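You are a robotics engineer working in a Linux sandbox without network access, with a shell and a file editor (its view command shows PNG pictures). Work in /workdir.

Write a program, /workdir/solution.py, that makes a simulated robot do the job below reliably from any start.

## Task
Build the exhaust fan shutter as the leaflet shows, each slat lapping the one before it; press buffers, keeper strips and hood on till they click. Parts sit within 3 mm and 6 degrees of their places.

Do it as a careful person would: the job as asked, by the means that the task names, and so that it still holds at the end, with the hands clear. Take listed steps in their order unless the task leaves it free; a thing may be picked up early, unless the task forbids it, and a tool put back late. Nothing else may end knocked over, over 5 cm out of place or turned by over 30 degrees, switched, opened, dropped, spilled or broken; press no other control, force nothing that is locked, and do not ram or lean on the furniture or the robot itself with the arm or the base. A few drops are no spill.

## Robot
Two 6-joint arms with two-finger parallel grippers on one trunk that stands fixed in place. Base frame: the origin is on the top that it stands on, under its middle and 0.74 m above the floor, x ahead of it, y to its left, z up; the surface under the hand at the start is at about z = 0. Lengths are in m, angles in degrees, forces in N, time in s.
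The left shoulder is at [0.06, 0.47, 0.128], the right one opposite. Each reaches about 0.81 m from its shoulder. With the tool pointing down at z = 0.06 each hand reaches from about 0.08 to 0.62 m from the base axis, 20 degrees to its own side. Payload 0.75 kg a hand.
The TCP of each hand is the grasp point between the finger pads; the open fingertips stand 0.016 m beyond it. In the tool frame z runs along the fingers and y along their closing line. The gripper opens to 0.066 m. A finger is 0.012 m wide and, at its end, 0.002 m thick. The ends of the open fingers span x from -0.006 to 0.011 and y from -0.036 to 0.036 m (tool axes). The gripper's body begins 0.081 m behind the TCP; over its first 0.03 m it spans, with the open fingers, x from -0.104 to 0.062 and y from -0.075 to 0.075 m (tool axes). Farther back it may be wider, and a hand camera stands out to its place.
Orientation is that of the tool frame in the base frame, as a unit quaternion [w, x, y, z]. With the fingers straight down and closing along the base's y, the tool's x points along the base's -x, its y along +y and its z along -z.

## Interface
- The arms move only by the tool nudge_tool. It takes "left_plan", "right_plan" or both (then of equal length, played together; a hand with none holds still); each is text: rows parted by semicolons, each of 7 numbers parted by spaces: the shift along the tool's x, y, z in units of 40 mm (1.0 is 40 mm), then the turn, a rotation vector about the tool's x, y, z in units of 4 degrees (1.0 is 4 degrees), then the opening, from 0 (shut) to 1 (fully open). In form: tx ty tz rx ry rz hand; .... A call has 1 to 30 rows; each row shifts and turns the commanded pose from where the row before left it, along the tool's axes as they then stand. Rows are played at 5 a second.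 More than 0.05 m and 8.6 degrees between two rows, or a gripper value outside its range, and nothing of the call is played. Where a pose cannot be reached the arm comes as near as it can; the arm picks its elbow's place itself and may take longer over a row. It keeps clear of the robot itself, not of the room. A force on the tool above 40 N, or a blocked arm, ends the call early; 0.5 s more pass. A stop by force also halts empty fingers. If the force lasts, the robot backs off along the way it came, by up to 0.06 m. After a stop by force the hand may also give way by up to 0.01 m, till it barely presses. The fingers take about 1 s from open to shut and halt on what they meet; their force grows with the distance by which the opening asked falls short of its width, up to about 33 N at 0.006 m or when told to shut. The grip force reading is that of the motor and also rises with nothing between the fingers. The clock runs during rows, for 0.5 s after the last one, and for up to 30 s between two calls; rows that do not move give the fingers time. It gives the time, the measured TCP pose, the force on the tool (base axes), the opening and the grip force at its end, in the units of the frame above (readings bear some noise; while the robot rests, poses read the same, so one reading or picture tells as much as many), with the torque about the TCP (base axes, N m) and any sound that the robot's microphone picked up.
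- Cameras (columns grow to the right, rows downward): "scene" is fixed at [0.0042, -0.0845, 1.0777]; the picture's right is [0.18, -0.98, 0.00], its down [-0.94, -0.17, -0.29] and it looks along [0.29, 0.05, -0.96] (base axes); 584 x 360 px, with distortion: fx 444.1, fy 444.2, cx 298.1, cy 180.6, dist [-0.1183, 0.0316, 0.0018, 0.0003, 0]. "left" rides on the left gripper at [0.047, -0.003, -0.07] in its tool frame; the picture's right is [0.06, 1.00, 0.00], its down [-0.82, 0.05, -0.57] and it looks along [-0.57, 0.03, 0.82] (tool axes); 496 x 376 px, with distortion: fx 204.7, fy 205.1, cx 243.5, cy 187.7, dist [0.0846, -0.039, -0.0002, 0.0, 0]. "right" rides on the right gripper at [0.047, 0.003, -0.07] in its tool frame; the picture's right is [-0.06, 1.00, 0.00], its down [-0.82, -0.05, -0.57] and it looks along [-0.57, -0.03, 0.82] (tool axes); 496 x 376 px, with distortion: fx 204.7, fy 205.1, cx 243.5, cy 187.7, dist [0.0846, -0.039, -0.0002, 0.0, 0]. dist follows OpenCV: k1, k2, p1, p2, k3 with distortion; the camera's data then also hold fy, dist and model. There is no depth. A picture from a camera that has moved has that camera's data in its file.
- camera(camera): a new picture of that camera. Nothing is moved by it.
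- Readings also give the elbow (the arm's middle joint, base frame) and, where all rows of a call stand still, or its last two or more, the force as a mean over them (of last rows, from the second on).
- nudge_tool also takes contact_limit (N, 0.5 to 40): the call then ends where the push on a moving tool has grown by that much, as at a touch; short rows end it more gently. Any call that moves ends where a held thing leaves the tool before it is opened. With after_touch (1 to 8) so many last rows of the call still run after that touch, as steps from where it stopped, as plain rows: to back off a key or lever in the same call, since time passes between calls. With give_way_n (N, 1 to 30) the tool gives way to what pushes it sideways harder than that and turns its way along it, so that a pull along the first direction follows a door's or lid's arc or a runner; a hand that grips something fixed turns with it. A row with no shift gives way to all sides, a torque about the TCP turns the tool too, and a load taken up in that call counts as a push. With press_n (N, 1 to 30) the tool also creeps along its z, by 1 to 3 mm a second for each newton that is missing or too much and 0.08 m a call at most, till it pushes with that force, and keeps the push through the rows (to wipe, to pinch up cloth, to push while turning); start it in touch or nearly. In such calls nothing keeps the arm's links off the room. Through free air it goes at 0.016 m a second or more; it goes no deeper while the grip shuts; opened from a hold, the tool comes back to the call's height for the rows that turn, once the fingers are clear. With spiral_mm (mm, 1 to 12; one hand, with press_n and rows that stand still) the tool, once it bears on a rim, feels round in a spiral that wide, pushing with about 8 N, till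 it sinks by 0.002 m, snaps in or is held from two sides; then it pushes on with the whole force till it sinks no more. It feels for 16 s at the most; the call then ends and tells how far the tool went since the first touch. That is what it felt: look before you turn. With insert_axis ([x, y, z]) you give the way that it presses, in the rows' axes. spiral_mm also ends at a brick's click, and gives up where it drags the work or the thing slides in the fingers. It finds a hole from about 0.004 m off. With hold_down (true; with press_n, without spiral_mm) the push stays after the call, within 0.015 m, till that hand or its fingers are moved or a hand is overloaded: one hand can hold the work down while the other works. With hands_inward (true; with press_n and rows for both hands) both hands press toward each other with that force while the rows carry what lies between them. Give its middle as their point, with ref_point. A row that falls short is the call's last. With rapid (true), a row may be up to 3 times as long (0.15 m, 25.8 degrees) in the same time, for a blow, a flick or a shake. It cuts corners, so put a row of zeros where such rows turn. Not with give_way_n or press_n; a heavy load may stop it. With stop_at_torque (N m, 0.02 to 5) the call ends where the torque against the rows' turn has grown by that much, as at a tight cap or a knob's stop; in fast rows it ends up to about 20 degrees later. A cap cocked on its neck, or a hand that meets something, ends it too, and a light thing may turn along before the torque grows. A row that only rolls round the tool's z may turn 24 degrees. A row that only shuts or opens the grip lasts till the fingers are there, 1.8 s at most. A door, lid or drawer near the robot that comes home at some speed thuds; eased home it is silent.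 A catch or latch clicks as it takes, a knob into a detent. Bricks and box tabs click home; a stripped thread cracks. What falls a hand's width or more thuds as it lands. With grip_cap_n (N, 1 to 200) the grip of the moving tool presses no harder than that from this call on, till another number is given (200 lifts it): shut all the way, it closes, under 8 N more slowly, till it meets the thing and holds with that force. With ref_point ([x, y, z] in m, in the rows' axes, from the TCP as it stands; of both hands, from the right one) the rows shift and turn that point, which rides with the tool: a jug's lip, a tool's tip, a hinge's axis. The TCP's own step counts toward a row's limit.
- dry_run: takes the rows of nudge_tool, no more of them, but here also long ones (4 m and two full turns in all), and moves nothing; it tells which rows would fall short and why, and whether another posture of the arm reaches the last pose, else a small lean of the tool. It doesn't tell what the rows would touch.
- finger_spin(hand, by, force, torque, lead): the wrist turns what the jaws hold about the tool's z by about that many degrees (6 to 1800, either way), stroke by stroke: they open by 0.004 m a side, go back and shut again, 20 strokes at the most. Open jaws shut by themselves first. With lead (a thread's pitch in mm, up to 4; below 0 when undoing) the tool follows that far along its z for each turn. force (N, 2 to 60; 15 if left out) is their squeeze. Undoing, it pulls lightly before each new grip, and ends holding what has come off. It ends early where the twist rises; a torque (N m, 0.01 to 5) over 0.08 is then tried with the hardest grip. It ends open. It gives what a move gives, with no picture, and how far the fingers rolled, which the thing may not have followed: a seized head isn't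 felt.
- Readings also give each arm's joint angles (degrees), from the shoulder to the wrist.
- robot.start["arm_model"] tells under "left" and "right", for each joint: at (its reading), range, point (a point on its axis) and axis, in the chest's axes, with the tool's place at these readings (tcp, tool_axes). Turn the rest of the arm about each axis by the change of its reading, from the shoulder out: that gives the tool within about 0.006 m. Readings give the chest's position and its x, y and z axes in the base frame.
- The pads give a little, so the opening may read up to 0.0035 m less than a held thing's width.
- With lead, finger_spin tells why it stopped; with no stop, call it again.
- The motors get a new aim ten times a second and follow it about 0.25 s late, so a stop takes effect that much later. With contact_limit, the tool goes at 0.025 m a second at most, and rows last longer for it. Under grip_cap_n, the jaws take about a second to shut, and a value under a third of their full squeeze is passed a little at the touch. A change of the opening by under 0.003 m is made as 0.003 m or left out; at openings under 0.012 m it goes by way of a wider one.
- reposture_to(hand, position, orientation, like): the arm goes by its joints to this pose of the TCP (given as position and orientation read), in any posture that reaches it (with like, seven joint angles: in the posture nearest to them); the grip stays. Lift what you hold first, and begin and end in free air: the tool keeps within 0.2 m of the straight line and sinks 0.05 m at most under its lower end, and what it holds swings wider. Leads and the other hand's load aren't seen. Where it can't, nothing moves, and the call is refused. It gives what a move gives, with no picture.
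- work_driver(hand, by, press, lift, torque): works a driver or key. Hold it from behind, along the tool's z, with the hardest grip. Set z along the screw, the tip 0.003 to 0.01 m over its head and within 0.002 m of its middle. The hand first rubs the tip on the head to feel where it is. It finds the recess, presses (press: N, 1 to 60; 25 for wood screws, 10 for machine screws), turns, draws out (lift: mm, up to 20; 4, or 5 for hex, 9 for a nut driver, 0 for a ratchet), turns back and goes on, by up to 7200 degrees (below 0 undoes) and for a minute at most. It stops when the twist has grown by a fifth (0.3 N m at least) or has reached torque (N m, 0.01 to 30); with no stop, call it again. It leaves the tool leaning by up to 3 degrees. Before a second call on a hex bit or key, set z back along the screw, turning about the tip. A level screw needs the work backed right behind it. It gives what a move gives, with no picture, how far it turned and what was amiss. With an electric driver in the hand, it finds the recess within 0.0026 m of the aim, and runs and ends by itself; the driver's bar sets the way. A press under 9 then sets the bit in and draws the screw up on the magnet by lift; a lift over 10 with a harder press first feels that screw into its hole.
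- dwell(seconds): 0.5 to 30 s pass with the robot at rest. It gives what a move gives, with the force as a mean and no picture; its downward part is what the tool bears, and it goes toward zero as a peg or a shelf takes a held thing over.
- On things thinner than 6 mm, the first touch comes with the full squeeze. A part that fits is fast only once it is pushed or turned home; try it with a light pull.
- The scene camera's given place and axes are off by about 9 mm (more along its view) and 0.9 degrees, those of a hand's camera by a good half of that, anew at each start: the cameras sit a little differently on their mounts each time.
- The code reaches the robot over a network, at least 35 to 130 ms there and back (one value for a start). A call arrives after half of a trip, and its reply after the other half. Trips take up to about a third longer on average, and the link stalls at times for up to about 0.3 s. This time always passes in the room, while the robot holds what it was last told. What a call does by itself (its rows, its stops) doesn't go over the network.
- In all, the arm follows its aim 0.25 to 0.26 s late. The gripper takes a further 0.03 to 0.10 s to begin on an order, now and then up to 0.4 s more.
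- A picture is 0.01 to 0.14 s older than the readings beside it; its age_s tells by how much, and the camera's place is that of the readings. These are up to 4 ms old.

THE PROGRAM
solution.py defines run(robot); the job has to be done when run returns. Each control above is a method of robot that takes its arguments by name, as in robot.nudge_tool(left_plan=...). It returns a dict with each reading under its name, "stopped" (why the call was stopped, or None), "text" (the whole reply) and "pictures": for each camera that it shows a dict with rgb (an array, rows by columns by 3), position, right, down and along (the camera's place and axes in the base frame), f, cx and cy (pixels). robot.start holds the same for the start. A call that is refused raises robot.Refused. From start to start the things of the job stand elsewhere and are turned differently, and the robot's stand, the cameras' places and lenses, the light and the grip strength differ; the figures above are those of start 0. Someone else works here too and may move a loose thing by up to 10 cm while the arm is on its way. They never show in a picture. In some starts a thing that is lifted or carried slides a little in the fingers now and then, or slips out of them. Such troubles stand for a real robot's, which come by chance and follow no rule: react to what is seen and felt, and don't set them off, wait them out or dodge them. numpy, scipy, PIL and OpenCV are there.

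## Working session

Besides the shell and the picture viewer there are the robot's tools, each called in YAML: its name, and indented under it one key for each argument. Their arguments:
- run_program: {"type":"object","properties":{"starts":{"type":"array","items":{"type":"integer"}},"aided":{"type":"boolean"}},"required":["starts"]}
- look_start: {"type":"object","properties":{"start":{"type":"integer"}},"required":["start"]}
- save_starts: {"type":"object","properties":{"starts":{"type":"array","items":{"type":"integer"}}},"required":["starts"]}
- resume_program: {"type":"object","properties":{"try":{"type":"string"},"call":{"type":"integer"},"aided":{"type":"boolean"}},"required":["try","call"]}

Start 0 reads:
t: 0.0
left_position: [0.3675, 0.1972, 0.2197]
left_orientation: [-0.005, 0.002, 1.0, 0.005]
left_wrist_force: [0.0, -0.7, 0.4]
left_torque: [-0.01, 0.01, 0.0]
left_gripper_width: 0.066
left_grasp_force: 0.1
left_joint angles: [41.6, 10.7, 0.0, 77.8, 0.0, 92.4, 41.3]
left_elbow: [0.1451, 0.394, 0.412]
right_position: [0.3203, -0.1459, 0.2193]
right_orientation: [-0.006, -0.002, 1.0, -0.005]
right_wrist_force: [-0.3, 0.6, 0.6]
right_torque: [-0.03, -0.02, 0.01]
right_gripper_width: 0.066
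right_grasp_force: 0.1
right_joint angles: [51.2, 11.7, 0.0, 76.5, 0.2, 92.7, 50.9]
right_elbow: [0.135, -0.377, 0.4102]
chest position: [-0.0001, -0.0, 0.128]
chest axes: [[1.0, 0.0, 0.0], [0.0, 1.0, 0.0], [0.0, 0.0, 1.0]]
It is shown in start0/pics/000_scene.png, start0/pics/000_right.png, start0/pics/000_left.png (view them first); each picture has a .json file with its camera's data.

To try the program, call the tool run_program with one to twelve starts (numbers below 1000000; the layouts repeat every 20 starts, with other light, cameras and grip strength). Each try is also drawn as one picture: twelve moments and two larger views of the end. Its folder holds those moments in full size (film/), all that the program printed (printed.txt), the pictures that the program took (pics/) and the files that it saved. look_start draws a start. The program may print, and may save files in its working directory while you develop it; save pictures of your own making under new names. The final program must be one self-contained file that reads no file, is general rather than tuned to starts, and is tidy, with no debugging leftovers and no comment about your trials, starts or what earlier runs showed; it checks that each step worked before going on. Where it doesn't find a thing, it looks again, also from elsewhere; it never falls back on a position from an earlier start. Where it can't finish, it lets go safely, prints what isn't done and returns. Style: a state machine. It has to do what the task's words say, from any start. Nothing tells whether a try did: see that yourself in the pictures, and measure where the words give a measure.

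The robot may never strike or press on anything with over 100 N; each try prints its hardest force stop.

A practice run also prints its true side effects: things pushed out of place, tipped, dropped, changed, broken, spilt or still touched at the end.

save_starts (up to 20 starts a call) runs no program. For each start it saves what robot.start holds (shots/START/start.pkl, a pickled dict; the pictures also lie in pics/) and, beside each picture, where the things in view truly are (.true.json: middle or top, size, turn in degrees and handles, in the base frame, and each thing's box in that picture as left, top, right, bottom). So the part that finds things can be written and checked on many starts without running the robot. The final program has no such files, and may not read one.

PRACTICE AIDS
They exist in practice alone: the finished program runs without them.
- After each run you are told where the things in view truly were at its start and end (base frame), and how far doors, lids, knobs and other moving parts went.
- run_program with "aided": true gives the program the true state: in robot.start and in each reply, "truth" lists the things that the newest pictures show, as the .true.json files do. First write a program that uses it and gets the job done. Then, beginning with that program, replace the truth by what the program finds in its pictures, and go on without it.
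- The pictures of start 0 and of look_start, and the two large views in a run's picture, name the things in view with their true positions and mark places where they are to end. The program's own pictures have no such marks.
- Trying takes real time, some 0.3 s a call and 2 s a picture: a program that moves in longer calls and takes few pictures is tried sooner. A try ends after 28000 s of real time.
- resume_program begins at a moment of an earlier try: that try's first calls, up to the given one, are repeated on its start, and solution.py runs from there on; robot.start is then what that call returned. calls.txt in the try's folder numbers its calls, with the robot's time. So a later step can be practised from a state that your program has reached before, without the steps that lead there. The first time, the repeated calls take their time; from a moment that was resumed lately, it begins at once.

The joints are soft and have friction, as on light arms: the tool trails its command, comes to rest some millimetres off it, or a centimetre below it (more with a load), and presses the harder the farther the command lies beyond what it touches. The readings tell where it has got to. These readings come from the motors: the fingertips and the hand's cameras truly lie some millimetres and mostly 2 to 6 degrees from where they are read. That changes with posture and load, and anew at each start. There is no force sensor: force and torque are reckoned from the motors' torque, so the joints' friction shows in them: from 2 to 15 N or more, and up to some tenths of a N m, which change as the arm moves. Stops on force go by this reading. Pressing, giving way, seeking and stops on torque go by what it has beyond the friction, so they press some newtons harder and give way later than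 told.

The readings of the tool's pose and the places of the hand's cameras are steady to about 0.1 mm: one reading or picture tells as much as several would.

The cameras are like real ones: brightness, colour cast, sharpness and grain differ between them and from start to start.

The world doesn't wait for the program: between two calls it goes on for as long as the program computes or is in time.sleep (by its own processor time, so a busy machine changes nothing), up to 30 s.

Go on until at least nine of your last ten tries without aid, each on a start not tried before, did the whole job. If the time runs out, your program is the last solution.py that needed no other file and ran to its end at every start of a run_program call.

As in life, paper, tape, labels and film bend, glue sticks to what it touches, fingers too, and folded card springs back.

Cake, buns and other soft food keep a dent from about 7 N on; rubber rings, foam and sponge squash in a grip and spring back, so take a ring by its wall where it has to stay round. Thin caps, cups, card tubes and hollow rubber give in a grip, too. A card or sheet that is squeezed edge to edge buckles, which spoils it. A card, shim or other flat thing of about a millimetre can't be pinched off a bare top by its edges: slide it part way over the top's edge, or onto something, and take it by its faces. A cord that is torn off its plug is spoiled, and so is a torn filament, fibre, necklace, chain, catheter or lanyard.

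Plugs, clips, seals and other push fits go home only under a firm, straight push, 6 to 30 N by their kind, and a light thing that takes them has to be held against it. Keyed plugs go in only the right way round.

```bash
cd /workdir; ls -laR . | head -50; cat start0/pics/*.json; nproc; free -g; python3 -c "import cv2, scipy, numpy; print(cv2.__version__, scipy.__version__, numpy.__version__)"
```

```text
.:
total 16
drwxr-xr-x  4 agent agent 4096 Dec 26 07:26 .
drwxr-xr-x 22 root  root  4096 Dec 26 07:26 ..
drwxr-xr-x  2 agent agent 4096 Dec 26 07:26 pics
drwxr-xr-x  3 agent agent 4096 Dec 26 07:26 start0

./pics:
total 8
drwxr-xr-x 2 agent agent 4096 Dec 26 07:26 .
drwxr-xr-x 4 agent agent 4096 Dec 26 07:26 ..

./start0:
total 12
drwxr-xr-x 3 agent agent 4096 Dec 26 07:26 .
drwxr-xr-x 4 agent agent 4096 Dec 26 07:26 ..
drwxr-xr-x 2 agent agent 4096 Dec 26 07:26 pics

./start0/pics:
total 872
drwxr-xr-x 2 agent agent   4096 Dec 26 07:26 .
drwxr-xr-x 3 agent agent   4096 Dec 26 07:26 ..
-rw-r--r-- 1 agent agent    272 Jan  1  1970 000_left.json
-rw-r--r-- 1 agent agent 288139 Jan  1  1970 000_left.png
-rw-r--r-- 1 agent agent    276 Jan  1  1970 000_right.json
-rw-r--r-- 1 agent agent 244874 Jan  1  1970 000_right.png
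-rw-r--r-- 1 agent agent    277 Jan  1  1970 000_scene.json
-rw-r--r-- 1 agent agent 331980 Jan  1  1970 000_scene.png
{"position": [0.3208, 0.1935, 0.2901], "right": [-0.0551, 0.9984, 0.0101], "down": [0.8232, 0.0397, 0.5663], "along": [0.565, 0.0395, -0.8241], "f": 204.7, "cx": 243.5, "cy": 187.7, "fy": 205.1, "dist": [0.0846, -0.039, -0.0002, 0.0, 0], "model": "radial", "age_s": 0.093}{"position": [0.2723, -0.1435, 0.2896], "right": [0.0562, 0.9984, -0.0124], "down": [0.8237, -0.0393, 0.5656], "along": [0.5642, -0.0421, -0.8245], "f": 204.7, "cx": 243.5, "cy": 187.7, "fy": 205.1, "dist": [0.0846, -0.039, -0.0002, 0.0, 0], "model": "radial", "age_s": 0.082}{"position": [0.0042, -0.0845, 1.0777], "right": [0.1757, -0.9844, 0.0], "down": [-0.9408, -0.1679, -0.2943], "along": [0.2897, 0.0517, -0.9557], "f": 444.1, "cx": 298.1, "cy": 180.6, "fy": 444.2, "dist": [-0.1183, 0.0316, 0.0018, 0.0003, 0], "model": "radial", "age_s": 0.093}2
               total        used        free      shared  buff/cache   available
Mem:               3           0           3           0           0           3
Swap:              0           0           0
4.12.0 1.16.1 2.3.5
```

View /workdir/start0/pics/000_scene.png

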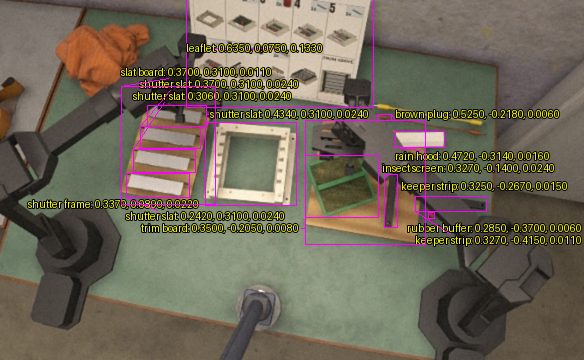

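View /workdir/start0/pics/000_right.png

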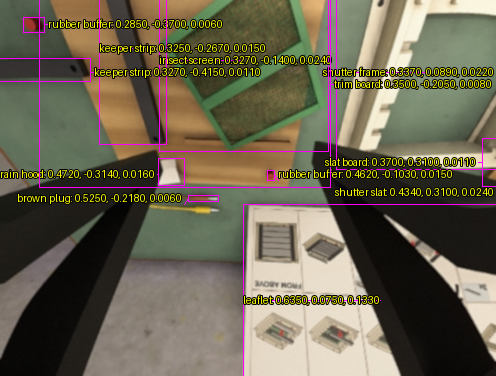

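View /workdir/start0/pics/000_left.png

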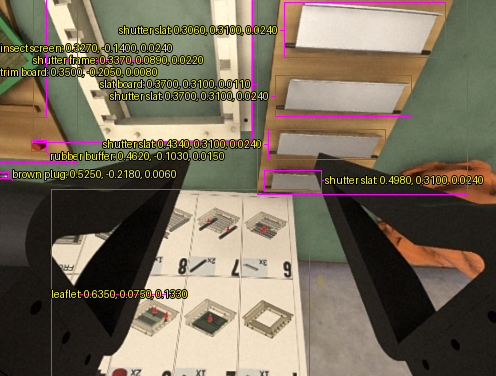

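save_starts:
  starts: [0,1,2,3,4,5,6,7,8,9,10,11,12,13,14,15,16,17,18,19]

```text
shots/0: start.pkl, pics/000_scene.true.json, pics/000_right.true.json, pics/000_left.true.json
shots/1: start.pkl, pics/000_scene.true.json, pics/000_right.true.json, pics/000_left.true.json
shots/2: start.pkl, pics/000_scene.true.json, pics/000_right.true.json, pics/000_left.true.json
shots/3: start.pkl, pics/000_scene.true.json, pics/000_right.true.json, pics/000_left.true.json
shots/4: start.pkl, pics/000_scene.true.json, pics/000_right.true.json, pics/000_left.true.json
shots/5: start.pkl, pics/000_scene.true.json, pics/000_right.true.json, pics/000_left.true.json
shots/6: start.pkl, pics/000_scene.true.json, pics/000_right.true.json, pics/000_left.true.json
shots/7: start.pkl, pics/000_scene.true.json, pics/000_right.true.json, pics/000_left.true.json
shots/8: start.pkl, pics/000_scene.true.json, pics/000_right.true.json, pics/000_left.true.json
shots/9: start.pkl, pics/000_scene.true.json, pics/000_right.true.json, pics/000_left.true.json
shots/10: start.pkl, pics/000_scene.true.json, pics/000_right.true.json, pics/000_left.true.json
shots/11: start.pkl, pics/000_scene.true.json, pics/000_right.true.json, pics/000_left.true.json
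shots/12: start.pkl, pics/000_scene.true.json, pics/000_right.true.json, pics/000_left.true.json
shots/13: start.pkl, pics/000_scene.true.json, pics/000_right.true.json, pics/000_left.true.json
shots/14: start.pkl, pics/000_scene.true.json, pics/000_right.true.json, pics/000_left.true.json
shots/15: start.pkl, pics/000_scene.true.json, pics/000_right.true.json, pics/000_left.true.json
shots/16: start.pkl, pics/000_scene.true.json, pics/000_right.true.json, pics/000_left.true.json
shots/17: start.pkl, pics/000_scene.true.json, pics/000_right.true.json, pics/000_left.true.json
shots/18: start.pkl, pics/000_scene.true.json, pics/000_right.true.json, pics/000_left.true.json
shots/19: start.pkl, pics/000_scene.true.json, pics/000_right.true.json, pics/000_left.true.json
```

look_start:
  start: 1

```text
t: 0.0
left_position: [0.3483, 0.0519, 0.2189]
left_orientation: [-0.006, 0.002, 1.0, 0.007]
left_wrist_force: [0.1, 0.2, -1.2]
left_torque: [0.04, 0.01, 0.0]
left_gripper_width: 0.066
left_grasp_force: 0.0
left_joint angles: [55.4, 35.5, 0.0, 38.8, 0.1, 106.8, 55.1]
left_elbow: [0.1859, 0.2868, 0.338]
right_position: [0.3133, -0.1621, 0.2826]
right_orientation: [-0.004, -0.002, 1.0, -0.006]
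right_wrist_force: [0.1, 0.1, -0.3]
right_torque: [0.0, 0.0, 0.01]
right_gripper_width: 0.066
right_grasp_force: 0.1
right_joint angles: [50.6, 9.7, 0.0, 67.0, 0.0, 104.1, 50.3]
right_elbow: [0.13, -0.385, 0.414]
chest position: [0.0002, -0.0, 0.128]
chest axes: [[1.0, 0.0004, 0.0], [-0.0004, 1.0, 0.0], [0.0, 0.0, 1.0]]
pictures: runs/002_start1/pics/000_scene.png, runs/002_start1/pics/000_right.png, runs/002_start1/pics/000_left.png
```

```bash
cd /workdir; cat shots/0/pics/000_scene.true.json; echo; python3 -c "
import pickle
d=pickle.load(open('shots/0/start.pkl','rb'))
for k,v in d.items():
    if k=='pictures':
        for c,p in v.items(): print(c,{kk:(vv if kk!='rgb' else vv.shape) for kk,vv in p.items()})
    else: print(k,v)
"; ls shots/0/pics; ls -R runs
```

```text
{"time_s": 0.0, "things": [{"name": "shutter frame", "centre": [0.337, 0.089, 0.022], "size": [0.212, 0.192, 0.043], "yaw": -85.0, "tilt": 0, "foot_top_z": [0.0, 0.043], "box": [205, 122, 296, 205]}, {"name": "shutter slat", "centre": [0.242, 0.31, 0.024], "size": [0.161, 0.037, 0.014], "yaw": -90.0, "tilt": 0, "foot_top_z": [0.017, 0.031], "box": [126, 173, 189, 197]}, {"name": "shutter slat", "centre": [0.306, 0.31, 0.024], "size": [0.161, 0.037, 0.014], "yaw": -90.0, "tilt": 0, "foot_top_z": [0.017, 0.031], "box": [133, 149, 195, 172]}, {"name": "shutter slat", "centre": [0.37, 0.31, 0.024], "size": [0.161, 0.037, 0.014], "yaw": -90.0, "tilt": 0, "foot_top_z": [0.017, 0.031], "box": [140, 126, 200, 148]}, {"name": "shutter slat", "centre": [0.434, 0.31, 0.024], "size": [0.161, 0.037, 0.014], "yaw": -90.0, "tilt": 0, "foot_top_z": [0.017, 0.031], "box": [147, 105, 206, 126]}, {"name": "shutter slat", "centre": [0.498, 0.31, 0.024], "size": [0.161, 0.037, 0.014], "yaw": -90.0, "tilt": 0, "foot_top_z":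 [0.017, 0.031]}, {"name": "insect screen", "centre": [0.327, -0.14, 0.024], "size": [0.137, 0.141, 0.016], "yaw": -61.0, "tilt": 0, "foot_top_z": [0.016, 0.032], "box": [305, 155, 378, 217]}, {"name": "rubber buffer", "centre": [0.462, -0.103, 0.015], "size": [0.012, 0.012, 0.012], "yaw": -167.0, "tilt": 0, "foot_top_z": [0.009, 0.021]}, {"name": "rubber buffer", "centre": [0.285, -0.37, 0.006], "size": [0.012, 0.012, 0.012], "yaw": -96.0, "tilt": 0, "foot_top_z": [0.0, 0.012], "box": [428, 212, 434, 218]}, {"name": "keeper strip", "centre": [0.325, -0.267, 0.015], "size": [0.018, 0.176, 0.012], "yaw": -90.0, "tilt": 0, "foot_top_z": [0.009, 0.021], "box": [384, 174, 397, 227]}, {"name": "keeper strip", "centre": [0.327, -0.415, 0.011], "size": [0.018, 0.176, 0.012], "yaw": -178.0, "tilt": 3, "foot_top_z": [0.0, 0.022], "box": [415, 196, 486, 211]}, {"name": "rain hood", "centre": [0.472, -0.314, 0.016], "size": [0.138, 0.018, 0.036], "yaw": -78.0, "tilt": 105, "foot_top_z": [0.002, 0.029], "box": [395, 131, 444, 147]}, {"name": "trim board", "centre": [0.35, -0.205, 0.008], "size": [0.27, 0.28, 0.016], "yaw": -90.0, "tilt": 0, "foot_top_z": [0.0, 0.016], "box": [305, 120, 425, 244]}, {"name": "slat board", "centre": [0.37, 0.31, 0.011], "size": [0.18, 0.32, 0.021], "yaw": -90.0, "tilt": 0, "foot_top_z": [0.0, 0.021], "box": [121, 86, 215, 204]}, {"name": "brown plug", "centre": [0.525, -0.218, 0.006], "size": [0.012, 0.012, 0.054], "yaw": 0.0, "tilt": 90, "foot_top_z": [0.0, 0.012], "box": [377, 114, 391, 120]}, {"name": "leaflet", "centre": [0.635, 0.075, 0.133], "size": [0.42, 0.193, 0.265], "yaw": -90.0, "tilt": 0, "foot_top_z": [0.0, 0.265], "box": [186, -13, 373, 107]}]}
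stopped None
text t: 0.0
left_position: [0.3675, 0.1972, 0.2197]
left_orientation: [-0.005, 0.002, 1.0, 0.005]
left_wrist_force: [0.0, -0.7, 0.4]
left_torque: [-0.01, 0.01, 0.0]
left_gripper_width: 0.066
left_grasp_force: 0.1
left_joint angles: [41.6, 10.7, 0.0, 77.8, 0.0, 92.4, 41.3]
left_elbow: [0.1451, 0.394, 0.412]
right_position: [0.3203, -0.1459, 0.2193]
right_orientation: [-0.006, -0.002, 1.0, -0.005]
right_wrist_force: [-0.3, 0.6, 0.6]
right_torque: [-0.03, -0.02, 0.01]
right_gripper_width: 0.066
right_grasp_force: 0.1
right_joint angles: [51.2, 11.7, 0.0, 76.5, 0.2, 92.7, 50.9]
right_elbow: [0.135, -0.377, 0.4102]
chest position: [-0.0001, -0.0, 0.128]
chest axes: [[1.0, 0.0, 0.0], [0.0, 1.0, 0.0], [0.0, 0.0, 1.0]]
t 0.0
left_position [0.3675, 0.1972, 0.2197]
left_orientation [-0.005, 0.002, 1.0, 0.005]
left_wrist_force [0.0, -0.7, 0.4]
left_torque [-0.01, 0.01, 0.0]
left_gripper_width 0.066
left_grasp_force 0.1
left_joint angles [41.6, 10.7, 0.0, 77.8, 0.0, 92.4, 41.3]
left_elbow [0.1451, 0.394, 0.412]
right_position [0.3203, -0.1459, 0.2193]
right_orientation [-0.006, -0.002, 1.0, -0.005]
right_wrist_force [-0.3, 0.6, 0.6]
right_torque [-0.03, -0.02, 0.01]
right_gripper_width 0.066
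right_grasp_force 0.1
right_joint angles [51.2, 11.7, 0.0, 76.5, 0.2, 92.7, 50.9]
right_elbow [0.135, -0.377, 0.4102]
chest position [-0.0001, -0.0, 0.128]
chest axes [[1.0, 0.0, 0.0], [0.0, 1.0, 0.0], [0.0, 0.0, 1.0]]
scene {'position': array([ 0.0042, -0.0845,  1.0777]), 'right': array([ 0.1757, -0.9844,  0.    ]), 'down': array([-0.9408, -0.1679, -0.2943]), 'along': array([ 0.2897,  0.0517, -0.9557]), 'f': 444.1, 'cx': 298.1, 'cy': 180.6, 'fy': 444.2, 'dist': array([-0.1183,  0.0316,  0.0018,  0.0003,  0.    ]), 'model': 'radial', 'age_s': 0.093, 'rgb': (360, 584, 3)}
right {'position': array([ 0.2723, -0.1435,  0.2896]), 'right': array([ 0.0562,  0.9984, -0.0124]), 'down': array([ 0.8237, -0.0393,  0.5656]), 'along': array([ 0.5642, -0.0421, -0.8245]), 'f': 204.7, 'cx': 243.5, 'cy': 187.7, 'fy': 205.1, 'dist': array([ 0.0846, -0.039 , -0.0002,  0.    ,  0.    ]), 'model': 'radial', 'age_s': 0.082, 'rgb': (376, 496, 3)}
left {'position': array([0.3208, 0.1935, 0.2901]), 'right': array([-0.0551,  0.9984,  0.0101]), 'down': array([0.8232, 0.0397, 0.5663]), 'along': array([ 0.565 ,  0.0395, -0.8241]), 'f': 204.7, 'cx': 243.5, 'cy': 187.7, 'fy': 205.1, 'dist': array([ 0.0846, -0.039 , -0.0002,  0.    ,  0.    ]), 'model': 'radial', 'age_s': 0.093, 'rgb': (376, 496, 3)}
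arm_model {'left': {'at': [41.58, 10.71, 0.0, 77.82, 0.03, 92.36, 41.3], 'range': [[-175.0, 175.0], [-104.0, 70.0], [0.0, 0.0], [2.0, 178.0], [-175.0, 175.0], [-105.0, 126.0], [-175.0, 175.0]], 'point': [[0.06, 0.47, -0.048], [0.06, 0.47, 0.0], [0.06, 0.47, 0.0], [0.1455, 0.3942, 0.2837], [0.295, 0.2615, 0.2889], [0.3698, 0.1951, 0.2914], [0.3685, 0.1962, 0.1867]], 'axis': [[0.0, 0.0, -1.0], [0.6637, 0.748, 0.0], [0.0, 0.0, 0.0], [0.6637, 0.748, 0.0], [-0.7478, 0.6635, -0.0257], [0.6637, 0.748, -0.0006], [0.012, -0.0099, 0.9999]], 'slides': [False, False, False, False, False, False, False], 'tcp': [0.3675, 0.1971, 0.0917], 'tool_axes': [[-0.9999, 0.0041, 0.0113], [0.0043, 0.9999, 0.0098], [-0.0112, 0.0099, -0.9999]]}, 'right': {'at': [51.16, 11.71, 0.0, 76.53, 0.18, 92.73, 50.88], 'range': [[-175.0, 175.0], [-104.0, 70.0], [0.0, 0.0], [2.0, 178.0], [-175.0, 175.0], [-105.0, 126.0], [-175.0, 175.0]], 'point': [[0.06, -0.47, -0.048], [0.06, -0.47, 0.0], [0.06, -0.47, 0.0], [0.1348, -0.3772, 0.2817], [0.2601, -0.2215, 0.2878], [0.3228, -0.1436, 0.2909], [0.3215, -0.1448, 0.1862]], 'axis': [[0.0, 0.0, 1.0], [-0.7789, 0.6272, 0.0], [0.0, 0.0, 0.0], [-0.7789, 0.6272, 0.0], [0.6269, 0.7785, 0.0306], [-0.7789, 0.6271, 0.0031], [-0.0131, -0.0114, -0.9999]], 'slides': [False, False, False, False, False, False, False], 'tcp': [0.3203, -0.1459, 0.0912], 'tool_axes': [[-0.9999, -0.0042, 0.0123], [-0.0043, 0.9999, -0.0113], [-0.0123, -0.0114, -0.9999]]}}
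000_left.json
000_left.png
000_left.true.json
000_right.json
000_right.png
000_right.true.json
000_scene.json
000_scene.png
000_scene.true.json
runs:
002_start1

runs/002_start1:
pics

runs/002_start1/pics:
000_left.json
000_left.png
000_right.json
000_right.png
000_scene.json
000_scene.png
```

View /workdir/runs/002_start1/pics/000_scene.png

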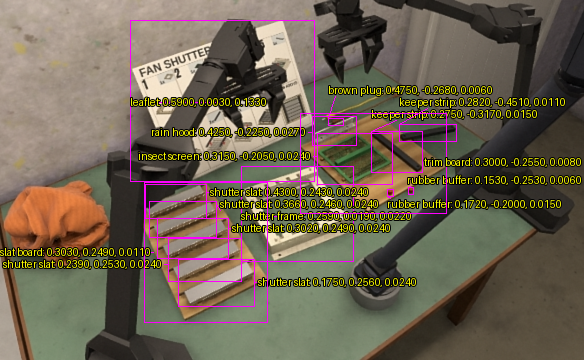

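```bash
cd /workdir; mkdir -p v; cat > sheet.py <<'E'
import pickle,numpy as np,cv2,json
for cam in ['scene','left','right']:
  for part in range(2):
    ims=[]
    for s in range(part*10,part*10+10):
        d=pickle.load(open(f'shots/{s}/start.pkl','rb'))
        im=d['pictures'][cam]['rgb'].copy()
        cv2.putText(im,str(s),(5,25),0,0.9,(255,255,0),2)
        ims.append(im)
    ims+= [ims[0]*0]*2
    rows=[np.hstack(ims[i:i+3]) for i in range(0,12,3)]
    cv2.imwrite(f'v/sheet_{cam}{part}.png',np.vstack(rows)[:,:,::-1])
E
python3 sheet.py
python3 - <<'E'
import json,pickle
for s in range(20):
    d=pickle.load(open(f'/workdir/shots/{s}/start.pkl','rb'))
    p=d['pictures']['scene']
    print('==',s,p['position'],p['along'],p['f'],d['left_position'],d['right_position'],d['chest position'],d['pictures']['left']['f'], d['arm_model']['left']['point'][0])
    seen=[]
    for c in ['scene','left','right']:
        for t in json.load(open(f'/workdir/shots/{s}/pics/000_{c}.true.json'))['things']:
            k=(t['name'],tuple(t['centre']))
            if k in seen: continue
            seen.append(k)
            print('  ',t['name'],t['centre'],t['yaw'],t['tilt'],t['foot_top_z']) if s<4 else None
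E
```

```text
== 0 [ 0.0042 -0.0845  1.0777] [ 0.2897  0.0517 -0.9557] 444.1 [0.3675, 0.1972, 0.2197] [0.3203, -0.1459, 0.2193] [-0.0001, -0.0, 0.128] 204.7 [0.06, 0.47, -0.048]
   shutter frame [0.337, 0.089, 0.022] -85.0 0 [0.0, 0.043]
   shutter slat [0.242, 0.31, 0.024] -90.0 0 [0.017, 0.031]
   shutter slat [0.306, 0.31, 0.024] -90.0 0 [0.017, 0.031]
   shutter slat [0.37, 0.31, 0.024] -90.0 0 [0.017, 0.031]
   shutter slat [0.434, 0.31, 0.024] -90.0 0 [0.017, 0.031]
   shutter slat [0.498, 0.31, 0.024] -90.0 0 [0.017, 0.031]
   insect screen [0.327, -0.14, 0.024] -61.0 0 [0.016, 0.032]
   rubber buffer [0.462, -0.103, 0.015] -167.0 0 [0.009, 0.021]
   rubber buffer [0.285, -0.37, 0.006] -96.0 0 [0.0, 0.012]
   keeper strip [0.325, -0.267, 0.015] -90.0 0 [0.009, 0.021]
   keeper strip [0.327, -0.415, 0.011] -178.0 3 [0.0, 0.022]
   rain hood [0.472, -0.314, 0.016] -78.0 105 [0.002, 0.029]
   trim board [0.35, -0.205, 0.008] -90.0 0 [0.0, 0.016]
   slat board [0.37, 0.31, 0.011] -90.0 0 [0.0, 0.021]
   brown plug [0.525, -0.218, 0.006] 0.0 90 [0.0, 0.012]
   leaflet [0.635, 0.075, 0.133] -90.0 0 [0.0, 0.265]
== 1 [-0.2868  0.377   0.752 ] [ 0.5821 -0.4034 -0.706 ] 425.8 [0.3483, 0.0519, 0.2189] [0.3133, -0.1621, 0.2826] [0.0002, -0.0, 0.128] 204.7 [0.06, 0.47, -0.048]
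   shutter frame [0.259, 0.019, 0.022] -9.0 0 [0.0, 0.043]
   shutter slat [0.175, 0.256, 0.024] -93.0 0 [0.017, 0.031]
   shutter slat [0.239, 0.253, 0.024] -93.0 0 [0.017, 0.031]
   shutter slat [0.302, 0.249, 0.024] -93.0 0 [0.017, 0.031]
   shutter slat [0.366, 0.246, 0.024] -93.0 0 [0.017, 0.031]
   shutter slat [0.43, 0.243, 0.024] -93.0 0 [0.017, 0.031]
   insect screen [0.315, -0.205, 0.024] -90.0 0 [0.016, 0.032]
   rubber buffer [0.172, -0.2, 0.015] -166.0 0 [0.009, 0.021]
   rubber buffer [0.153, -0.253, 0.006] 3.0 0 [0.0, 0.012]
   keeper strip [0.275, -0.317, 0.015] -90.0 0 [0.009, 0.021]
   keeper strip [0.282, -0.451, 0.011] -15.0 3 [0.0, 0.023]
   rain hood [0.425, -0.225, 0.027] -90.0 0 [0.009, 0.045]
   leaflet [0.59, 0.003, 0.133] -88.0 0 [0.0, 0.265]
   trim board [0.3, -0.255, 0.008] -90.0 0 [0.0, 0.016]
   slat board [0.303, 0.249, 0.011] -93.0 0 [0.0, 0.021]
   brown plug [0.475, -0.268, 0.006] 0.0 90 [0.0, 0.012]
== 2 [-0.0852 -0.0774  1.014 ] [ 0.342   0.0481 -0.9385] 375.3 [0.3419, 0.0843, 0.2192] [0.3752, -0.2622, 0.2213] [0.0001, 0.0, 0.1278] 204.7 [0.06, 0.47, -0.048]
   shutter frame [0.271, 0.023, 0.022] 96.0 0 [0.0, 0.043]
   shutter slat [0.224, 0.274, 0.024] -95.0 0 [0.017, 0.031]
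   shutter slat [0.288, 0.269, 0.024] -95.0 0 [0.017, 0.031]
   shutter slat [0.352, 0.264, 0.024] -95.0 0 [0.017, 0.031]
   shutter slat [0.416, 0.259, 0.024] -95.0 0 [0.017, 0.031]
   shutter slat [0.479, 0.254, 0.024] -95.0 0 [0.017, 0.031]
   insect screen [0.365, -0.205, 0.024] -90.0 0 [0.016, 0.032]
   keeper strip [0.205, -0.323, 0.015] -99.0 6 [0.0, 0.029]
   keeper strip [0.325, -0.367, 0.015] -90.0 0 [0.009, 0.021]
   rain hood [0.475, -0.225, 0.027] -90.0 0 [0.009, 0.045]
   trim board [0.35, -0.255, 0.008] -90.0 0 [0.0, 0.016]
   brown plug [0.525, -0.268, 0.006] 0.0 90 [0.0, 0.012]
   slat board [0.352, 0.264, 0.011] -95.0 0 [0.0, 0.021]
   yellow plug [0.554, -0.268, 0.006] 0.0 90 [-0.001, 0.013]Traceback (most recent call last):
  File "<stdin>", line 12, in <module>
KeyError: 'yaw'
```

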